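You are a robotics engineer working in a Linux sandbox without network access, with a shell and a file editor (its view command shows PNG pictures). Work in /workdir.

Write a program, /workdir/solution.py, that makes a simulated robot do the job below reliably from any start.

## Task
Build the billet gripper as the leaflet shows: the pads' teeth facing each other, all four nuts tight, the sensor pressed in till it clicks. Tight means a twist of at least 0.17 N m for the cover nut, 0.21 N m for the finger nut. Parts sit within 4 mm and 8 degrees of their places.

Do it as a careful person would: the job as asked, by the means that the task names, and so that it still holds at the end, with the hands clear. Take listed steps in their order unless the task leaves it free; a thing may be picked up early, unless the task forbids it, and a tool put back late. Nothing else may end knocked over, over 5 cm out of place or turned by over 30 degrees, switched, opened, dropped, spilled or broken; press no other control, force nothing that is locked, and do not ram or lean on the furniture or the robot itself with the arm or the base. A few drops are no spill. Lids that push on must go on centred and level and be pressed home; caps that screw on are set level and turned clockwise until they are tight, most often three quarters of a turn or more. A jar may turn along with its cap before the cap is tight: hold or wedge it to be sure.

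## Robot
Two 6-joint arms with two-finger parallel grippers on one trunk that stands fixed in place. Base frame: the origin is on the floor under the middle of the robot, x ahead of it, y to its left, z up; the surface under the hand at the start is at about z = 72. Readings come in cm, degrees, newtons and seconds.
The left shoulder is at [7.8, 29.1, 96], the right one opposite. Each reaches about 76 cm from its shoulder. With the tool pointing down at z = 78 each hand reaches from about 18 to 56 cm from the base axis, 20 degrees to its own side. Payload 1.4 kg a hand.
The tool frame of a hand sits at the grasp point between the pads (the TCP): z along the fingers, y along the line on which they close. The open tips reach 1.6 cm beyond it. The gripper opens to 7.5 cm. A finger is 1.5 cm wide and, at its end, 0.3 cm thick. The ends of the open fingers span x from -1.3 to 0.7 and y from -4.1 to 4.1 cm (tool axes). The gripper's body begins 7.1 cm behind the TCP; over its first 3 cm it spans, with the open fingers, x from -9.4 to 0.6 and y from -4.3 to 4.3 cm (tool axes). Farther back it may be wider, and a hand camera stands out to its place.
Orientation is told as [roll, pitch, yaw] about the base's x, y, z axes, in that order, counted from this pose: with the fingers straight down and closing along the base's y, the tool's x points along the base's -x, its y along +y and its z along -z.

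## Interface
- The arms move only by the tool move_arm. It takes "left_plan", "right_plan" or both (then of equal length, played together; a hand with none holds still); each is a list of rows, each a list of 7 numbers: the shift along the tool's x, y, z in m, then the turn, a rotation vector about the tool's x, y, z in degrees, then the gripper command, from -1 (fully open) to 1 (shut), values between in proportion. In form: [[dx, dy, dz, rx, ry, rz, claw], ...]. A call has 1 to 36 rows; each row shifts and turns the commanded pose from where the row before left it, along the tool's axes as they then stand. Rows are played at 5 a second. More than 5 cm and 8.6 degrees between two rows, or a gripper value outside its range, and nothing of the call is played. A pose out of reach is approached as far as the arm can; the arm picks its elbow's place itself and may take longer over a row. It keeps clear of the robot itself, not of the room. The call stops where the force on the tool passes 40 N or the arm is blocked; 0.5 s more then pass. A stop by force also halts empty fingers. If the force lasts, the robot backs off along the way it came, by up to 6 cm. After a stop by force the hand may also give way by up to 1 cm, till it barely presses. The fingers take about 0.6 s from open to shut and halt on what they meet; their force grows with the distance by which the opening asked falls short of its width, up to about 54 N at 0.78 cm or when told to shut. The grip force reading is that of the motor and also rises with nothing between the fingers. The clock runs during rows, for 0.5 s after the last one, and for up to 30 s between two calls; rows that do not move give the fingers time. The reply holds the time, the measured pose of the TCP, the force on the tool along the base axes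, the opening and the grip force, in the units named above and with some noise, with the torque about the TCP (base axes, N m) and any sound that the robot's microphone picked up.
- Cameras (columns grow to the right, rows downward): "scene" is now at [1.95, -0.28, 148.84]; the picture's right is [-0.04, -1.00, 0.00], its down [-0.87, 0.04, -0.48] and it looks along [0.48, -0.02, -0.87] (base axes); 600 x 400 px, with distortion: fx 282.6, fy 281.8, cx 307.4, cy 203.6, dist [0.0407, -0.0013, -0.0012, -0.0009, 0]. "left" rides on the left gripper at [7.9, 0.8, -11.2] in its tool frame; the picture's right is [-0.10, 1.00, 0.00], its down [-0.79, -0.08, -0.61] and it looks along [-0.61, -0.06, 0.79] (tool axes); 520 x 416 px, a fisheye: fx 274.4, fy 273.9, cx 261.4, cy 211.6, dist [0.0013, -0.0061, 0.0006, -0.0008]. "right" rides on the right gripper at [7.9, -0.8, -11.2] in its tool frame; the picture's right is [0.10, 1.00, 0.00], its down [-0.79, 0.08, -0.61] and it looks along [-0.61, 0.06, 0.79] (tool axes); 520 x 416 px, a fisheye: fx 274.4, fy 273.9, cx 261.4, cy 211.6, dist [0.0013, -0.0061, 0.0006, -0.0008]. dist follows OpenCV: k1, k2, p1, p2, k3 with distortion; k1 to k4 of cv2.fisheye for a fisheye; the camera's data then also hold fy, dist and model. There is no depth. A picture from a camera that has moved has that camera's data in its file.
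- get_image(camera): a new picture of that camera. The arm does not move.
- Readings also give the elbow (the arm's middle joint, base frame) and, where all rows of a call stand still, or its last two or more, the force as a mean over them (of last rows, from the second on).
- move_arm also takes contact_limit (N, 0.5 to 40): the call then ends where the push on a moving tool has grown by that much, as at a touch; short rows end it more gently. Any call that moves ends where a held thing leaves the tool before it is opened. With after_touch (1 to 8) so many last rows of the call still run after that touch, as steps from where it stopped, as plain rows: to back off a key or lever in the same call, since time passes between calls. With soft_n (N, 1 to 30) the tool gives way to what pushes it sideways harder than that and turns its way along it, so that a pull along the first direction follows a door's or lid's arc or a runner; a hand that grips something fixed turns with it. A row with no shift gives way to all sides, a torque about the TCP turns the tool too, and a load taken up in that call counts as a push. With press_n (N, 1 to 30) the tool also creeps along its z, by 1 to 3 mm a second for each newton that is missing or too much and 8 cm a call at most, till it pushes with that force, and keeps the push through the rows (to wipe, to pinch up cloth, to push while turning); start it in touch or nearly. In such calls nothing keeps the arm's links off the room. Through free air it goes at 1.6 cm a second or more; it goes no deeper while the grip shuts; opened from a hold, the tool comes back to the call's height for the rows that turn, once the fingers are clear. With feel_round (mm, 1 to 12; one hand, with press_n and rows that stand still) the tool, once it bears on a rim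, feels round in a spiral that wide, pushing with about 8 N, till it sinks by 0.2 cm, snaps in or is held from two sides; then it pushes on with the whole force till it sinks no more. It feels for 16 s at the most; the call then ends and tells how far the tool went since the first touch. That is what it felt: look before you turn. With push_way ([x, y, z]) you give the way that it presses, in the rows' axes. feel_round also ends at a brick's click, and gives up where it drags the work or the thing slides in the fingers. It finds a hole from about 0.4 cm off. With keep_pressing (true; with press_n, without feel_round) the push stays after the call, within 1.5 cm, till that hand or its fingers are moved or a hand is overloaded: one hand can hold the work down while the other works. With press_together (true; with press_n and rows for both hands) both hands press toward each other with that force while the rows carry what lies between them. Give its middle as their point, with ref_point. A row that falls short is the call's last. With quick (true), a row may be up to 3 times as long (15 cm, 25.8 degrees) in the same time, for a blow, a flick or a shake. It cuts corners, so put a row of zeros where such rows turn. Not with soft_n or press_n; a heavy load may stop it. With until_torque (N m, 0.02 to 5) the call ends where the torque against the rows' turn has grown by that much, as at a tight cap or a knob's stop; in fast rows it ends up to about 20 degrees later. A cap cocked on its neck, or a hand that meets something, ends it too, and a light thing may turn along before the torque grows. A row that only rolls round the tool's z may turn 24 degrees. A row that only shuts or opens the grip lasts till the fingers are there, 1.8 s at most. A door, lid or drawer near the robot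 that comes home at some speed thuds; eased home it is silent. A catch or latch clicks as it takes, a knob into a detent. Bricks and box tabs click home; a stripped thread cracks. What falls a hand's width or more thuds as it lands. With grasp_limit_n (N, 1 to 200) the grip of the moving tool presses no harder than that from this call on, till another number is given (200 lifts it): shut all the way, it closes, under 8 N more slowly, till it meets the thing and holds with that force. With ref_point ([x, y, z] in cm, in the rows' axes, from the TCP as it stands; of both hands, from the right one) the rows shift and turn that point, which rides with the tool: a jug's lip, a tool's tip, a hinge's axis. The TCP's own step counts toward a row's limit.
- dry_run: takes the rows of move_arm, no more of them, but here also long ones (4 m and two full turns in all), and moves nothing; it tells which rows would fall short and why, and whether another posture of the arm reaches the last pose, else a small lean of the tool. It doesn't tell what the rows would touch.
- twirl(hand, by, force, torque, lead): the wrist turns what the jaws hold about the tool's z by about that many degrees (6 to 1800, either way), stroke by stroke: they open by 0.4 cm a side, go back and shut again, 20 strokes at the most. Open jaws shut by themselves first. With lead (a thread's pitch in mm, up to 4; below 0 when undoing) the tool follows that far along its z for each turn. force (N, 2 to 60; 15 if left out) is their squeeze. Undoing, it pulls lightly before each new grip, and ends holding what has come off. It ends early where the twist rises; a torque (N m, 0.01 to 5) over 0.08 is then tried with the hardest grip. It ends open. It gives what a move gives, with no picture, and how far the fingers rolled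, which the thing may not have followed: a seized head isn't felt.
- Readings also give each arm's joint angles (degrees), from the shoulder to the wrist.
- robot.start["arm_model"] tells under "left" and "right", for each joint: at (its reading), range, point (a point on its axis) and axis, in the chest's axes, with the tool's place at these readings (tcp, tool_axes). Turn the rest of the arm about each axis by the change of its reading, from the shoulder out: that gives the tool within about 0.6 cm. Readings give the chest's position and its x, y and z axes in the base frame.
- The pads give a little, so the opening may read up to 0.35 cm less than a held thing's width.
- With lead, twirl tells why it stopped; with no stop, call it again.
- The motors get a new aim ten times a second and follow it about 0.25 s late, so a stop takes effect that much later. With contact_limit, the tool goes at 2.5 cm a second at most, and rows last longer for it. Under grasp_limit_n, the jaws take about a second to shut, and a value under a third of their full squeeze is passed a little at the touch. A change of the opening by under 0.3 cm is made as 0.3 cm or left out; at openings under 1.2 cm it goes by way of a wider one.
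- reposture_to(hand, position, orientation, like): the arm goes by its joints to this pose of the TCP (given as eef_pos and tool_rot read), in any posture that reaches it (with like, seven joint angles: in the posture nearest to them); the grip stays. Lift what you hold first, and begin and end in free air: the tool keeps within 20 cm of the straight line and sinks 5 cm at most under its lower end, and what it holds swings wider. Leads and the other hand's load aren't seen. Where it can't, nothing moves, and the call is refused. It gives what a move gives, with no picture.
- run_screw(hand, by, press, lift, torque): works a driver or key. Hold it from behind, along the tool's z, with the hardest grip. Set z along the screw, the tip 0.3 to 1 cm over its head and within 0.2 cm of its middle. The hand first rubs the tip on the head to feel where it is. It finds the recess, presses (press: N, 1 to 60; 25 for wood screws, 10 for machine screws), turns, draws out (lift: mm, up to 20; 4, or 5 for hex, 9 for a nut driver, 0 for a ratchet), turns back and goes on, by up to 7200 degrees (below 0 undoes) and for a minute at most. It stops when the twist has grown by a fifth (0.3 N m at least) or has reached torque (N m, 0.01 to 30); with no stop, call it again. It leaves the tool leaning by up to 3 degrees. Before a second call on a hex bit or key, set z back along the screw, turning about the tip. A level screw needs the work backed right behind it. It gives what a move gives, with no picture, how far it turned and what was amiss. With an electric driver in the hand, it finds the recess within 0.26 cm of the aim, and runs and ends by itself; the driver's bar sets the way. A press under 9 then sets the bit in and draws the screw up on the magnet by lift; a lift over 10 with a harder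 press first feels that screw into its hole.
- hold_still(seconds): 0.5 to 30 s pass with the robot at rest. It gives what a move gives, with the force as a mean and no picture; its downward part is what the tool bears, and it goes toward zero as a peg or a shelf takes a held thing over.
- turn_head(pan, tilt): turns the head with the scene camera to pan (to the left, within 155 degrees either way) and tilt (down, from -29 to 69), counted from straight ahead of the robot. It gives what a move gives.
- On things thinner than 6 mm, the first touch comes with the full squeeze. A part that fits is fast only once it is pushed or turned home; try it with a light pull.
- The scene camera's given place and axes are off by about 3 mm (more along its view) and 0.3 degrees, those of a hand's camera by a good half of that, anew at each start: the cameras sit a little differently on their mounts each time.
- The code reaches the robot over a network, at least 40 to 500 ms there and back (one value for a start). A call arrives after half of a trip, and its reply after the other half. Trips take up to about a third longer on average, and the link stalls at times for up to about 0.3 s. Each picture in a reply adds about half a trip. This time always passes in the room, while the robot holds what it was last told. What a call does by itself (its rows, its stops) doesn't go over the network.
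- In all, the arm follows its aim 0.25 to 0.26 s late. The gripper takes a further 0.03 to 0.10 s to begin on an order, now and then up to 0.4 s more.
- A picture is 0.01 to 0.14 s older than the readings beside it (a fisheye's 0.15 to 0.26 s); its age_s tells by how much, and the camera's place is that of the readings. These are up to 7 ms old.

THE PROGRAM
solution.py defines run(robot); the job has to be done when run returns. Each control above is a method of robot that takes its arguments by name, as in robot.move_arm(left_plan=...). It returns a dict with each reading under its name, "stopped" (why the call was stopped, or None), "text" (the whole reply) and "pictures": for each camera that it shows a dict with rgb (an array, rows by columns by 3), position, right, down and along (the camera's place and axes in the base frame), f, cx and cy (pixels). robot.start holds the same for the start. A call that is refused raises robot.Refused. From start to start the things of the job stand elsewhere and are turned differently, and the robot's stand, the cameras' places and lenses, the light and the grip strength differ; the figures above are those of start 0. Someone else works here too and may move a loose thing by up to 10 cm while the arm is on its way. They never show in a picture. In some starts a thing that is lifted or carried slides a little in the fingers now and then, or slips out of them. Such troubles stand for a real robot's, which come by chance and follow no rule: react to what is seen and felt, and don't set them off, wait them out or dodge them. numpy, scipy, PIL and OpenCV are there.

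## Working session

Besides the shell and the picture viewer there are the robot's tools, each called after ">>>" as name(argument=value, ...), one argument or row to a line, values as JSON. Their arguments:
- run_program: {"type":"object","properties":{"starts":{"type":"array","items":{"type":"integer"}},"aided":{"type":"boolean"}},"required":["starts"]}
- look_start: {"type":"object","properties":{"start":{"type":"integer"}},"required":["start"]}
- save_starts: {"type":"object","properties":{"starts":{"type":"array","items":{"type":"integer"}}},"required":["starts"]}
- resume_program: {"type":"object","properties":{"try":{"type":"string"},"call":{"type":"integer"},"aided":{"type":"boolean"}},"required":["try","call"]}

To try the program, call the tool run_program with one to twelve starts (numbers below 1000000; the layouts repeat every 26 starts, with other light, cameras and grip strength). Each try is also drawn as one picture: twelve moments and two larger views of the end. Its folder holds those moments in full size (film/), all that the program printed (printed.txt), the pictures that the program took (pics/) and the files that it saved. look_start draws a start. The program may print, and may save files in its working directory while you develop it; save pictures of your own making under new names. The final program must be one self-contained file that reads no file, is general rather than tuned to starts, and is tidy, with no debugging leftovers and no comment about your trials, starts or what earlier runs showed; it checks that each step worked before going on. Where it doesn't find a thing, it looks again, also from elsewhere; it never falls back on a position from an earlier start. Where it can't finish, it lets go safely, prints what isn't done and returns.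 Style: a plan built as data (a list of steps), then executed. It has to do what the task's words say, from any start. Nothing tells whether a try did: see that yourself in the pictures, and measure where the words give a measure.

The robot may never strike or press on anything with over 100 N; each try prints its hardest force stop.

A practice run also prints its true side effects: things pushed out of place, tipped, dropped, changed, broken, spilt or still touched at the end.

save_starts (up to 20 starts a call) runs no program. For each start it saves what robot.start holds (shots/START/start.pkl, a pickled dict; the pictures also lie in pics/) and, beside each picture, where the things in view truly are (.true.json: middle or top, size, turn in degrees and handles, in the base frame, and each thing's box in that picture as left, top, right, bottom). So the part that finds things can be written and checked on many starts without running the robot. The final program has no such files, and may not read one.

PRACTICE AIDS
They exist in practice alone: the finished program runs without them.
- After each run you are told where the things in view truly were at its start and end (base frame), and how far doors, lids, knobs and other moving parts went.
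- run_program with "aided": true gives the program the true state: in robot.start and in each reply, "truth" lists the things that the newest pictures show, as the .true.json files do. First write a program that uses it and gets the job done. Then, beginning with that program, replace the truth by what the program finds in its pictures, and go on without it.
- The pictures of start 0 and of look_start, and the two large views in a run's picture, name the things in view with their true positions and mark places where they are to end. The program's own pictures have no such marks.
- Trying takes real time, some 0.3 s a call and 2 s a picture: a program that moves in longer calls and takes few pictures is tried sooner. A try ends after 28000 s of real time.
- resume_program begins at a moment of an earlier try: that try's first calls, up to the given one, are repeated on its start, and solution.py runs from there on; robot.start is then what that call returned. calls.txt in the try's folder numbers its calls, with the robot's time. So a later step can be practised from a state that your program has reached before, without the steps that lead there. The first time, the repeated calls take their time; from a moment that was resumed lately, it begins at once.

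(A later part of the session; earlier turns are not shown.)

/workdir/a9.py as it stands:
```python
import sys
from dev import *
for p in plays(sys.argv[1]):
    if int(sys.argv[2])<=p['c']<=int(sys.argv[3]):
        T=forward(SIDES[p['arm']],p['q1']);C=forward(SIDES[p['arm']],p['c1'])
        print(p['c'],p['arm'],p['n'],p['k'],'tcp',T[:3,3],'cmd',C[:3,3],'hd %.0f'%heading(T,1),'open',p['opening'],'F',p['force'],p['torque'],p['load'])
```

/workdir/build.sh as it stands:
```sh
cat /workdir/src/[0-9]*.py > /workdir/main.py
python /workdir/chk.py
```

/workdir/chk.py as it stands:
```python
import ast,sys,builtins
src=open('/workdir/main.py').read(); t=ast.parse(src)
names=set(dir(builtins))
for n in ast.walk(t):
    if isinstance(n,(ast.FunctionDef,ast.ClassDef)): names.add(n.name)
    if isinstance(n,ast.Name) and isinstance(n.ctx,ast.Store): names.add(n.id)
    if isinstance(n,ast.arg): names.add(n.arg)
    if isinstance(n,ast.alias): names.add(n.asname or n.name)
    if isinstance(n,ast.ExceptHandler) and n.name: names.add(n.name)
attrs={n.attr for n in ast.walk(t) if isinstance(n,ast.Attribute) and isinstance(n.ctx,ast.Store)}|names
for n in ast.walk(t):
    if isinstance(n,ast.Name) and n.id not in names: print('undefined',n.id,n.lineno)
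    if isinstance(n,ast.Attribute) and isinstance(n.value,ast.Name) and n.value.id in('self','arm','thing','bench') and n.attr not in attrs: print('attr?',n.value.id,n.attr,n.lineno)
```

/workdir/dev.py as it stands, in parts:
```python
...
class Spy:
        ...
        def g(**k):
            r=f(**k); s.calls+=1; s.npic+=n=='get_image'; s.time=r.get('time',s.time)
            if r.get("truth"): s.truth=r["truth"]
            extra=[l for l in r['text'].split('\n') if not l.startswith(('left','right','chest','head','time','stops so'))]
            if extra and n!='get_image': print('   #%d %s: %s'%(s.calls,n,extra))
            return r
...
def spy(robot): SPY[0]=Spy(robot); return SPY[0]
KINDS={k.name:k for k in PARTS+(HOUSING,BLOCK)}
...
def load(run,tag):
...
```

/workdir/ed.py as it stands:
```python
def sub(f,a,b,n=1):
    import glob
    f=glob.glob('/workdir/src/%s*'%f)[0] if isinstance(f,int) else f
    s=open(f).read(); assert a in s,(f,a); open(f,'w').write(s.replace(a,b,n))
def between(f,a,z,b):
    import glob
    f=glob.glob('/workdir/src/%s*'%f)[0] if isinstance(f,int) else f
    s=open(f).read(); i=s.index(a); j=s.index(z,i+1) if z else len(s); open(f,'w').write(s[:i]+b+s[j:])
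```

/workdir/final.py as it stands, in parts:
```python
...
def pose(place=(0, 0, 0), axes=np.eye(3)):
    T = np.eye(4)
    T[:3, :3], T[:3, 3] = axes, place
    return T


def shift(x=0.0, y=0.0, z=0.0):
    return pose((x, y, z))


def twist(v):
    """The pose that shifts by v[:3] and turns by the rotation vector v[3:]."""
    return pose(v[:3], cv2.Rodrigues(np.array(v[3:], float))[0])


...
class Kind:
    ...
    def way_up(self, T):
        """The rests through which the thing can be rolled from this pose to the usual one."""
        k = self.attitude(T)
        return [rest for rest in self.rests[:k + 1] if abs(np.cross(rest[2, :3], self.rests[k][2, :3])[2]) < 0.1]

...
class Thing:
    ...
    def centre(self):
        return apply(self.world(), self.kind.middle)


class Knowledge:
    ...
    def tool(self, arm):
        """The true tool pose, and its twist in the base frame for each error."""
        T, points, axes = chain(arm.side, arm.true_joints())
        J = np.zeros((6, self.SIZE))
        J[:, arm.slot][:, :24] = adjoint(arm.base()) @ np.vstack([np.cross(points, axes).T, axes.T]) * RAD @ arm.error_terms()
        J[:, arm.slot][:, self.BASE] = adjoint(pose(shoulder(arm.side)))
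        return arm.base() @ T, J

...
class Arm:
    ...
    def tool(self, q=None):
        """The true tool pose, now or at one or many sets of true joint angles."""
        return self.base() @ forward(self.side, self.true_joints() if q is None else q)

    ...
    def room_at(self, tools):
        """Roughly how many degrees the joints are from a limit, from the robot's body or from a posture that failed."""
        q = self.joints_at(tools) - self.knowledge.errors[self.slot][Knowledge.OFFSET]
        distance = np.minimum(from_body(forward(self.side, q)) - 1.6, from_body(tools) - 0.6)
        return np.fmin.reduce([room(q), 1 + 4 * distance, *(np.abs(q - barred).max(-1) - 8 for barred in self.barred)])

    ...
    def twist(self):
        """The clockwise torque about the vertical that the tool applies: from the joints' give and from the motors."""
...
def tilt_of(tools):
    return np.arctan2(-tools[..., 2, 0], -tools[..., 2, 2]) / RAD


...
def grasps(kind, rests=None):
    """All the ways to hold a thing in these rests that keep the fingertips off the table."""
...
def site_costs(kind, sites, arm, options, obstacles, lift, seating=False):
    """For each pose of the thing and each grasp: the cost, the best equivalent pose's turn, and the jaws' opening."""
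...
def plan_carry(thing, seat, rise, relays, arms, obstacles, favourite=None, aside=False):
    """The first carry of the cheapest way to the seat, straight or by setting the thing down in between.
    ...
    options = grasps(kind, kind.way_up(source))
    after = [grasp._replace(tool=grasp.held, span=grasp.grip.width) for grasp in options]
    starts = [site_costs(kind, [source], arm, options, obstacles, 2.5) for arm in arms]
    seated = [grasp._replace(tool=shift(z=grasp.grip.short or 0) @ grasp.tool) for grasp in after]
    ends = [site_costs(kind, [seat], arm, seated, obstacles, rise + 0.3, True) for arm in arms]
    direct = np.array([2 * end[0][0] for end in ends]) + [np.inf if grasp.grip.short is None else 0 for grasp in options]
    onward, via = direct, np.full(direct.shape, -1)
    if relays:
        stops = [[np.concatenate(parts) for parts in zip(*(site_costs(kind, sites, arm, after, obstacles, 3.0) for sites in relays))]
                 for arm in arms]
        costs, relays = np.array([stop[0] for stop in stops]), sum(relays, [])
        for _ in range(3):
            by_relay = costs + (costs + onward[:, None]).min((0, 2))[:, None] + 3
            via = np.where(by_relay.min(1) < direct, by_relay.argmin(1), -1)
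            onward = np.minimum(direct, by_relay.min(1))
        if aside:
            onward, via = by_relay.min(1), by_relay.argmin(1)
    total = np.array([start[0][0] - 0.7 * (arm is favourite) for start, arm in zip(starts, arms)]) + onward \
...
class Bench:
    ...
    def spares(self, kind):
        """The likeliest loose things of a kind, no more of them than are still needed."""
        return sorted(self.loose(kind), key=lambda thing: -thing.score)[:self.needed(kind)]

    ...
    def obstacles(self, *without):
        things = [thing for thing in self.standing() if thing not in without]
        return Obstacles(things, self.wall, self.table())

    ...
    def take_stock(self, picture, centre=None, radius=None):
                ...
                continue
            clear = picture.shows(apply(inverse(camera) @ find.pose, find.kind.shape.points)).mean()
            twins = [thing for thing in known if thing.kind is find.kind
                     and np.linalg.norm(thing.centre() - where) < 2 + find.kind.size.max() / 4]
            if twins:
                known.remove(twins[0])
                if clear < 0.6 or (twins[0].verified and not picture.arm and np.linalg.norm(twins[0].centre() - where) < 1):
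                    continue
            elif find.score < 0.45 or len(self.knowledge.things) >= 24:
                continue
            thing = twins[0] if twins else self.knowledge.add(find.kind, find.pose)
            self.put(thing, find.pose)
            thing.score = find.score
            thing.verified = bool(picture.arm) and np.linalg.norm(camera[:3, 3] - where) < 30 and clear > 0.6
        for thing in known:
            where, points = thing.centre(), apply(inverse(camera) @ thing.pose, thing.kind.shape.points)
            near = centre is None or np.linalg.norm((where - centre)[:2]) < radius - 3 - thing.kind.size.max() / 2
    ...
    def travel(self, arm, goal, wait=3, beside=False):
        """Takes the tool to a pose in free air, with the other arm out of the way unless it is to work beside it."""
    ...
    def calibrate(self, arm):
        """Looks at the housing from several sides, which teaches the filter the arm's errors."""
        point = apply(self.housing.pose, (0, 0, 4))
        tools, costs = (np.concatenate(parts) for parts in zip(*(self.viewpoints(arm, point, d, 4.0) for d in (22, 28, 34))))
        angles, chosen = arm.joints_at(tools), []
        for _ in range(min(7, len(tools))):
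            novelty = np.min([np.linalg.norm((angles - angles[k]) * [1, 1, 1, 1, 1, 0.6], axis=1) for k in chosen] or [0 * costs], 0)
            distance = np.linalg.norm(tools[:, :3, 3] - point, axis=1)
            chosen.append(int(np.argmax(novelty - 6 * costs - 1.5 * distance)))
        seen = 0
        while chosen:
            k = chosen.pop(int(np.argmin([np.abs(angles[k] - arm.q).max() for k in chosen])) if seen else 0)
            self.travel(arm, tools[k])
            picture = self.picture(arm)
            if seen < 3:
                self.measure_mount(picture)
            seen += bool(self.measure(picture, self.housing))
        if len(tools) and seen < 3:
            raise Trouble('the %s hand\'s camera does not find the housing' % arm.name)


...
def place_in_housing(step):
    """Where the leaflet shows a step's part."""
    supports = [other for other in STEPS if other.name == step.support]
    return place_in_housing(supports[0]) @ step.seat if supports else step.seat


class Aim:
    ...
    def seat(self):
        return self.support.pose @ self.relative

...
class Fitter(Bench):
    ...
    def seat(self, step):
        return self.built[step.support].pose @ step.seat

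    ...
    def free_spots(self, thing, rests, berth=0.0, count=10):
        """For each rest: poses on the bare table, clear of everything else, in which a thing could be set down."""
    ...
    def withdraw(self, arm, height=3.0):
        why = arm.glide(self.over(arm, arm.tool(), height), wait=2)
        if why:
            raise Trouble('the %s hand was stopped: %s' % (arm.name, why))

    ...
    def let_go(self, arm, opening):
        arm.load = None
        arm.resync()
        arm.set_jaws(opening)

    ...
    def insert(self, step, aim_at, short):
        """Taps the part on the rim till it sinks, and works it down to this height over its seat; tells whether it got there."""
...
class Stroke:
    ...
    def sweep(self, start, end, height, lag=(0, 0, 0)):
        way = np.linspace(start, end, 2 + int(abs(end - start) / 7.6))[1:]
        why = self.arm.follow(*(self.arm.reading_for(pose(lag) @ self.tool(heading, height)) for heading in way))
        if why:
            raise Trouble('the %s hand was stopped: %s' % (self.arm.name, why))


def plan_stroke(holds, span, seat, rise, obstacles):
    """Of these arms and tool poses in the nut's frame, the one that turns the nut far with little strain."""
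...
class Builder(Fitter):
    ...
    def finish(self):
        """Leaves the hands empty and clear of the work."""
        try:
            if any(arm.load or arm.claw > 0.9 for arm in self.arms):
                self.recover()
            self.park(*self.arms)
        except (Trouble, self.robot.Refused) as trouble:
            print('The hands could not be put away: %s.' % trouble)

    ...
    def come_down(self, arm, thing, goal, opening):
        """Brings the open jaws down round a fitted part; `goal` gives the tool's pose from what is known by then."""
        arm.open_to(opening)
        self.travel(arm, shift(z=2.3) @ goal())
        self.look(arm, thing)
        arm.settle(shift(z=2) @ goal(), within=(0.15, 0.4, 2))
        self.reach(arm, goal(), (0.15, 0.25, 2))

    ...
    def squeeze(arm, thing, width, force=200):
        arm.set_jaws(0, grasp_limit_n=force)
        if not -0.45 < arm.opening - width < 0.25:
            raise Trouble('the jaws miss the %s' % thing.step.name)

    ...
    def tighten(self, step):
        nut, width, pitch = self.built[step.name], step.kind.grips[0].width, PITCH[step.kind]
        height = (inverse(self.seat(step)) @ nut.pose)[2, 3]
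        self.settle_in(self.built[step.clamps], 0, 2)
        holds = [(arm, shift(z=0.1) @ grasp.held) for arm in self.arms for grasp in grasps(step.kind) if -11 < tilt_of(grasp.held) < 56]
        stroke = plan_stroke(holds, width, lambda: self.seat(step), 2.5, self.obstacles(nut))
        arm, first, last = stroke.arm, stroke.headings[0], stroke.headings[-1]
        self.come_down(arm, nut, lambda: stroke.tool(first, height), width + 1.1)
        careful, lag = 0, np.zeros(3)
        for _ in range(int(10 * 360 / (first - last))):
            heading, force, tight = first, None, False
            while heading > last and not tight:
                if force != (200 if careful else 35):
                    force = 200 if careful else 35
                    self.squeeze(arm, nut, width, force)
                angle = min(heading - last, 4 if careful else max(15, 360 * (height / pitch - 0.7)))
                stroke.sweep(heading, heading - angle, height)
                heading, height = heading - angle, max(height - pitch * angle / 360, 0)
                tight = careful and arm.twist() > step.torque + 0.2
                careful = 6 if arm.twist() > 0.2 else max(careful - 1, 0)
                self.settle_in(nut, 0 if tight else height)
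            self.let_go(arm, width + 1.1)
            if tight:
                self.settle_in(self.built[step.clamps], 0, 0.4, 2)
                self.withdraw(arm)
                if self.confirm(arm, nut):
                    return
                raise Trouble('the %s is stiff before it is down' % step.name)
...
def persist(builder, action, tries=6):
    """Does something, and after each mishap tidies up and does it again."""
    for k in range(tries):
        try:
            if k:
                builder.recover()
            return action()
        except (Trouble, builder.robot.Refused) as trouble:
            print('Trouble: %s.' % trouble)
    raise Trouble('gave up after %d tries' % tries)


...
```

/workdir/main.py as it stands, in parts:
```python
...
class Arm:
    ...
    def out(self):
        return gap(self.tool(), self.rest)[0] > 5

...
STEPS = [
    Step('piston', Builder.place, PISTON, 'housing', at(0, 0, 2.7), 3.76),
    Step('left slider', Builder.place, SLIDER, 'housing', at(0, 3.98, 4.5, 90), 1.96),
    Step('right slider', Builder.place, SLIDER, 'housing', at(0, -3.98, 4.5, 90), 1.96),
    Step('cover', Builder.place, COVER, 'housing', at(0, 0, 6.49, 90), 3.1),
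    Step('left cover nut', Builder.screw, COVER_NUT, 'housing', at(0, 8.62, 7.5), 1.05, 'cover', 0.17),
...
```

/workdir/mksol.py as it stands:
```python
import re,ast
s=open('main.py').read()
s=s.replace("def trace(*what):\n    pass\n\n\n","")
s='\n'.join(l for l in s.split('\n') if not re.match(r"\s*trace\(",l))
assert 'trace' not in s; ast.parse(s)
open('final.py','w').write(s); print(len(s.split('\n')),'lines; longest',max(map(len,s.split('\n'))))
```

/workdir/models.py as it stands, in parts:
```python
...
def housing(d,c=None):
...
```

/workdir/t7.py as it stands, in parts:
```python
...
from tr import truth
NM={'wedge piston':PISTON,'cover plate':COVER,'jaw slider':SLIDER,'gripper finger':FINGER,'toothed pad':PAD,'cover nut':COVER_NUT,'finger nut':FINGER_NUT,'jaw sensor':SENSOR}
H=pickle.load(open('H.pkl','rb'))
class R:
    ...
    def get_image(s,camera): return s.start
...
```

```bash
cd /workdir; sed -n 362,384p runs/056_start25/log.txt | cut -c1-200;  python a9.py 056_start25 900 908 | cut -c1-200; grep -n -B3 -A4 "^Trouble" runs/056_start15/log.txt runs/056_start29/log.txt | cut -d/ -f3- | cut -c1-180
```

```text
#879 stroke -4.47 0.72 3.09 0.25 [0.01, -0.08, 0.25] [-0.23  0.15 -0.08]
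#881 stroke -8.47 0.7 3.08 0.23 [0.14, -0.04, 0.27] [-0.23  0.16 -0.04]
#882 stroke -12.47 0.69 3.04 0.25 [0.06, -0.01, 0.21] [-0.27  0.18 -0.07]
#883 stroke -16.47 0.68 3.01 0.27 [0.03, -0.03, 0.2] [-0.28  0.19 -0.07]
#884 stroke -20.47 0.66 3.01 0.39 [-0.04, -0.03, 0.39] [-0.27  0.23 -0.11]
#885 stroke -24.47 0.65 3.01 0.49 [0.08, -0.06, 0.44] [-0.24  0.2  -0.09]
Done: left finger nut.
== saved 9 at call 889 time 1735.6 real 965
   TRUE finger nut [52.2, -5.5, 81.9] 51.0 0
   TRUE finger nut [35.7, -5.1, 72.7] 39.0 0
#893 carry finger nut right 0.54 final Grip(point=(0, 0, 1.05), across=0, width=3.2, cost=0, skew=0, short=0, endwise=False) 15.0 15.03
   #904 move_arm: ['stopped in row 2 (right hand): the force on the tool passed its limit at 40 N (the readings are from after the stop); the commanded pose is now the measured one']
#906 pick miss [ 0.15 -0.09  0.24 -0.09  0.03 -0.21]
#907 closed 3.08 3.2
#909 stroke 15.16 [135 -85] 95
#910 hover [-0.11 -0.14  2.52 -0.23  0.48 -0.09]
  #911 r sees finger q0.32 n198 blur 2.6 surprise 2.1
#911 watch [True] [-0.1  -0.15  2.51 -0.23  0.49 -0.07]
   #924 dry_run: ['every row is in reach']
   #925 dry_run: ['every row is in reach']
   #926 dry_run: ['every row is in reach']
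   #928 dry_run: ['every row is in reach']
   #941 dry_run: ['every row is in reach']
900 right 1 {'pace': 0.4, 'wait': 1} tcp [35.5  -4.98 76.21] cmd [35.89 -4.61 76.71] hd 154 open 4.81 F [2.4, 1.0, -2.0] [0.0, 0.06, 0.05] None
902 right 3 {} tcp [35.28 -5.04 74.55] cmd [35.47 -5.13 73.68] hd 154 open 4.79 F [-2.3, 2.4, 3.6] [-0.11, -0.15, -0.03] None
903 right 1 {'pace': 0.4, 'wait': 1} tcp [35.28 -5.02 74.13] cmd [35.74 -5.15 73.08] hd 154 open 4.79 F [-3.7, -0.3, 4.4] [-0.06, -0.18, 0.02] None
906 right 1 {'pace': 0.4, 'wait': 1} tcp [35.35 -4.9  73.76] cmd [35.35 -4.9  73.76] hd 154 open 4.81 F [-1.1, -0.8, -0.6] [0.04, 0.03, 0.02] None
907 right 0 {'wait': 2, 'grasp_limit_n': 200} tcp [35.4  -4.92 73.77] cmd [35.35 -4.9  73.76] hd 154 open 3.08 F [-1.0, 0.5, 0.2] [-0.02, 0.03, 0.0] None
908 right 3 {'wait': 2} tcp [35.32 -5.11 75.98] cmd [35.84 -4.71 77.02] hd 154 open 3.08 F [0.5, -0.2, -2.4] [0.03, -0.05, -0.02] finger nut
log.txt-192-#478 pick miss [ 0.    0.01 -0.2   0.    0.09  0.39]
log.txt-193-#479 closed 2.22 2.4
log.txt-194-   #480 move_arm: ['stopped in row 6 (left hand): the held thing left the tool; the commanded pose is now the measured one']
log.txt:195:Trouble: the left hand was stopped: stopped in row 6 (left hand): the held thing left the tool; the commanded pose is now the measured one.
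log.txt-196-== saved t482 at call 482 time 769.6 real 442
log.txt-197-  #491 l sees housing q0.72 n108 blur 1.4 surprise 6.1
log.txt-198-#491 carry cover nut left 2.67 final Grip(point=(0, 0, 1.05), across=0, width=2.4, cost=0, skew=0, short=0, endwise=False) 40.0 40.0
log.txt-199-  #493 l sees housing q0.71 n160 blur 1.7 surprise 4.6
--
log.txt-504-#1116 pick miss [-0.03 -0.05 -0.07 -0.28  0.52  0.35]
log.txt-505-#1117 closed 2.92 3.0
log.txt-506-   #1120 move_arm: ['stopped in row 4 (left hand): the held thing left the tool; the commanded pose is now the measured one']
log.txt:507:Trouble: the left hand was stopped on its way: stopped in row 4 (left hand): the held thing left the tool; the commanded pose is now the measured one.
log.txt-508-== saved t1122 at call 1122 time 2032.5 real 1150
log.txt-509-#1130 carry pad left 0.33 final Grip(point=(0, 0, 1.0), across=90, width=3.0, cost=0, skew=0, short=0, endwise=False) 15.0 14.94
log.txt-510-#1139 pick miss [-0.01 -0.05  0.04  0.31  0.3   0.07]
log.txt-511-#1140 closed 2.92 3.0
```

```bash
cd /workdir; for r in runs/056_start*; do echo $r; awk '/^Done: (right finger nut|left pad|right pad)/{p=1;print;next} /TRUE/&&p{print;next} /^== saved/{next} {p=0} /pad off/{print}' $r/log.txt | tr '\n' ' ' | sed 's/TRUE//g; s/  */ /g; s/toothed pad//g; s/finger nut \[/[/g' | cut -c1-420; echo; done; ls runs/056_start25; cat runs/056_start25/printed.txt | head
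```

```text
runs/056_start15
Done: right finger nut. [50.8, 18.0, 81.9] 53.0 0 [50.8, 10.2, 81.9] 159.0 0 #1077 pad off 0.17 Done: left pad.  [43.1, 17.7, 80.9] -92.0 1  [33.6, -7.7, 72.8] 27.0 0 #1129 pad off 0.29 #1150 pad off -0.05 Done: right pad.  [43.1, 17.7, 80.9] -92.0 1  [43.1, 10.3, 80.9] 89.0 1 

runs/056_start19
Done: right finger nut. [50.8, 10.0, 81.9] 25.0 0 [50.8, 18.0, 81.9] -68.0 0 #848 pad off 0.21 #865 pad off 0.03 Done: left pad.  [33.9, -21.9, 72.8] 137.0 0  [43.1, 17.6, 80.9] -93.0 1 #905 pad off 0.15 Done: right pad.  [43.2, 10.6, 80.9] 88.0 1  [43.1, 17.6, 80.9] -93.0 1 

runs/056_start25
Done: right finger nut. [52.2, -5.5, 81.9] 51.0 0 [46.5, -11.2, 81.9] 44.0 0 #1082 pad off 0.02 Done: left pad.  [46.4, -0.4, 80.9] -136.0 1  [17.9, -34.0, 72.8] 92.0 0 #1142 pad off -0.03 Done: right pad.  [46.4, -0.4, 80.9] -136.0 1  [41.4, -5.5, 80.9] 43.0 1 

runs/056_start26
Done: right finger nut. [50.8, -5.1, 81.9] -140.0 0 [50.8, 2.9, 81.9] 147.0 0 #961 pad off 0.07 Done: left pad.  [43.1, 2.6, 80.9] -92.0 1  [56.7, -36.6, 72.8] -154.0 0 #1088 pad off 0.1 Done: right pad.  [43.1, 2.6, 80.9] -92.0 1  [43.1, -4.5, 80.9] 89.0 1 

runs/056_start28
Done: right finger nut. [50.8, 13.0, 81.9] 180.0 0 [50.8, 5.0, 81.9] -53.0 0 #966 pad off -0.03 Done: left pad.  [43.2, 12.5, 80.9] -91.0 1  [58.5, -28.3, 72.8] -116.0 0 #1031 pad off 0.06 Done: right pad.  [43.2, 12.5, 80.9] -91.0 1  [43.1, 5.5, 80.9] 88.0 1 

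runs/056_start29
Done: right finger nut. [55.8, 7.9, 81.9] -153.0 0 [55.8, 0.1, 81.9] 65.0 0 #1163 pad off 0.27 #1180 pad off 0.01 Done: left pad.  [64.5, -33.0, 72.8] -13.0 0  [48.1, 7.6, 80.9] -93.0 1 #1240 pad off 0.14 Done: right pad.  [48.1, 0.6, 80.9] 90.0 1  [48.1, 7.6, 80.9] -93.0 1 

calls.txt
film
film.png
follow.pkl
log.txt
m
meas.pkl
pics
play.pkl
printed.txt
solution.py
state_0.pkl
state_1.pkl
state_10.pkl
state_11.pkl
state_12.pkl
state_13.pkl
state_2.pkl
state_3.pkl
state_4.pkl
state_5.pkl
state_6.pkl
state_7.pkl
state_8.pkl
state_9.pkl
state_t207.pkl
Trouble: the left hand does not get down to its place.
OFF:  | cpu 189 real 1298 MB 1341
```

```bash
cd /workdir; grep "== saved 13" runs/056_start15/log.txt; cat > solution.py <<'E'
import sys; sys.path.insert(0,"/workdir")
from dev import *
def run(robot):
    robot=spy(robot); QUIET.update(KINDS); SAVE[0]=False; b=load('056_start15','13'); main.trace=lambda *a:None
    for step in (STEPS[9],STEPS[4]):
        nut,width=b.built[step.name],step.kind.grips[0].width
        holds=[(arm,shift(z=0.1)@g.held) for arm in b.arms for g in grasps(step.kind) if -11<tilt_of(g.held)<56]
        st=plan_stroke(holds,width,lambda:b.seat(step),2.5,b.obstacles(nut)); arm=st.arm; h=st.headings[len(st.headings)//2]
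        b.come_down(arm,nut,lambda:st.tool(h,0),width+1.1); b.squeeze(arm,nut,width); out=[]
        for k in range(9):
            robot.get_image(camera=arm.name); t=min((t for t in robot.truth if 'nut' in t['name']),key=lambda t:np.linalg.norm(t['centre']-nut.centre()))
            out.append('%.2f/%.2f@%.0f'%(arm.twist(),arm.reply[arm.name+'_torque'][2],t['yaw']))
            if arm.twist()>.5: break
            st.sweep(h,h-2,0); h-=2
        print(step.name,' '.join(out)); b.let_go(arm,width+1.1); b.withdraw(arm)
E
```

```text
== saved 13 at call 1258 time 2174.8 real 1230
```

>>> resume_program(
  try="056_start15",
  call=1258,
  aided=true,
)

```text
start 15: the program ran to its end; ended at 2219 s after 52 calls; force stops 0; side effects: none; picture: runs/057_start15/film.png
truly, at the start (base frame, cm): wedge piston middle [31.2, 31.7, 75.4], turned -16.0 degrees; cover plate middle [35.9, 50.2, 72.5], turned 168.0 degrees; jaw slider middle [74.9, -5.6, 74.8], turned -64.0 degrees; gripper finger middle [33.2, 12.2, 72.8], turned -52.0 degrees; toothed pad middle [54.1, 31.7, 72.8], turned 121.0 degrees; jaw slider middle [56.6, -4.8, 74.8], turned 82.0 degrees; gripper finger middle [52.7, 45.3, 72.8], turned -179.0 degrees; toothed pad middle [33.6, -7.7, 72.8], turned 27.0 degrees; cover nut middle [47.0, -13.7, 72.7], turned -18.0 degrees; finger nut middle [58.4, 8.2, 72.7], turned 38.0 degrees; cover nut middle [63.1, 14.0, 72.7], turned 20.0 degrees; finger nut middle [30.1, -24.1, 72.7], turned 115.0 degrees; jaw sensor middle [48.9, -4.4, 72.8], turned -100.0 degrees; short billet middle [39.8, -42.5, 73.6], turned -87.0 degrees; short billet middle [39.8, -51.0, 73.6], turned -94.0 degrees; short billet middle [52.8, -42.5, 73.6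], turned 88.0 degrees
truly, at the end (base frame, cm): wedge piston middle [50.8, 14.0, 78.2], turned -11.0 degrees; cover plate middle [50.8, 14.1, 79.1], turned 90.0 degrees; jaw slider middle [50.8, 10.1, 79.4], turned 89.0 degrees; gripper finger middle [46.8, 18.1, 80.4], turned -91.0 degrees; toothed pad middle [43.1, 17.7, 80.9], turned -92.0 degrees; jaw slider middle [50.8, 18.0, 79.4], turned 89.0 degrees; gripper finger middle [46.8, 10.1, 80.4], turned -91.0 degrees; toothed pad middle [43.1, 10.6, 80.9], turned 87.0 degrees; cover nut middle [50.8, 22.6, 80.3], turned 16.0 degrees; finger nut middle [50.7, 18.0, 81.9], turned 54.0 degrees; cover nut middle [50.8, 5.4, 80.3], turned 37.0 degrees; finger nut middle [50.7, 10.1, 81.9], turned 158.0 degrees; jaw sensor middle [46.7, 5.8, 78.8], turned 104.0 degrees; leaflet middle [78.8, 23.6, 85.3], turned -93.0 degrees; short billet middle [39.8, -51.0, 73.6], turned -94.0 degrees; short billet middle [39.8, -42.5, 73.6], turned -87.0 degrees
right finger nut 0.01/0.02@161 0.16/0.14@160 0.31/0.30@159 0.23/0.25@159 0.23/0.27@159 0.37/0.39@159 0.47/0.44@159 0.52/0.54@158
left cover nut 0.07/0.12@17 0.31/0.30@17 0.37/0.33@16 0.40/0.45@16 0.33/0.27@16 0.25/0.24@16 0.26/0.26@16 0.17/0.09@16 0.18/0.15@16
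```

```bash
cd /workdir; cat > e1.py <<'E'
from ed import *
sub(8,"careful, lag = 0, np.zeros(3)","careful, firm, lag = 0, 0, np.zeros(3)")
sub(8,"""                tight = careful and arm.twist() > step.torque + 0.2
""","""                firm += careful and arm.twist() > step.torque + 0.1
                tight = careful and arm.twist() > step.torque + (0.2 if firm < 12 else 0.1)
""")
sub(6,"""            self.travel(arm, tools[k])
            picture = self.picture(arm)
""","""            if arm.room_at(tools[k]) < 1.5:
                continue
            self.travel(arm, tools[k])
            picture = self.picture(arm)
""")
E
python e1.py; sh build.sh; cat > a22.py <<'E'
from dev import *
import tracemalloc,resource
b=load('056_start25','3'); tracemalloc.start()
for s in STEPS[3:]:
    if s.name.startswith('right'): continue
    t=b.spares(s.kind)[0]; tracemalloc.reset_peak(); t0=time.time()
    plan_carry(t,b.housing.pose@place_in_housing(s),s.rise,b.free_spots(t,t.kind.way_up(t.pose)),b.arms,b.obstacles(t))
    print(s.name,tracemalloc.get_traced_memory()[1]//1e6,round(time.time()-t0,1))
print(resource.getrusage(0).ru_maxrss/1e3)
E
python a22.py
```

```text
cover 180.0 1.7
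left cover nut 95.0 0.8
left finger 533.0 3.8
left finger nut 95.0 1.0
left pad 1093.0 7.3
sensor 1334.0 8.0
1410.564
```

```bash
cd /workdir; cat > e1.py <<'E'
from ed import *
sub(5,"""        stops = [[np.concatenate(parts) for parts in zip(*(site_costs(kind, sites, arm, after, obstacles, 3.0) for sites in relays))]
""","""        batches = [batch for sites in relays for batch in np.array_split(sites, 1 + len(sites) // 20)]
        stops = [[np.concatenate(parts) for parts in zip(*(site_costs(kind, sites, arm, after, obstacles, 3.0) for sites in batches))]
""")
sub(6,"len(self.knowledge.things) >= 24","len(self.knowledge.things) >= 23")
sub(9,"except (Trouble, builder.robot.Refused) as trouble:","except (Trouble, ValueError, builder.robot.Refused) as trouble:")
sub(8,"except (Trouble, self.robot.Refused) as trouble:","except (Trouble, ValueError, self.robot.Refused) as trouble:")
E
python e1.py; sh build.sh; python a22.py; python mksol.py; cp final.py solution.py; cp -r src src_058
```

```text
cover 100.0 1.4
left cover nut 95.0 0.7
left finger 102.0 2.8
left finger nut 95.0 0.8
left pad 158.0 4.3
sensor 190.0 6.4
286.92
2396 lines; longest 136
```

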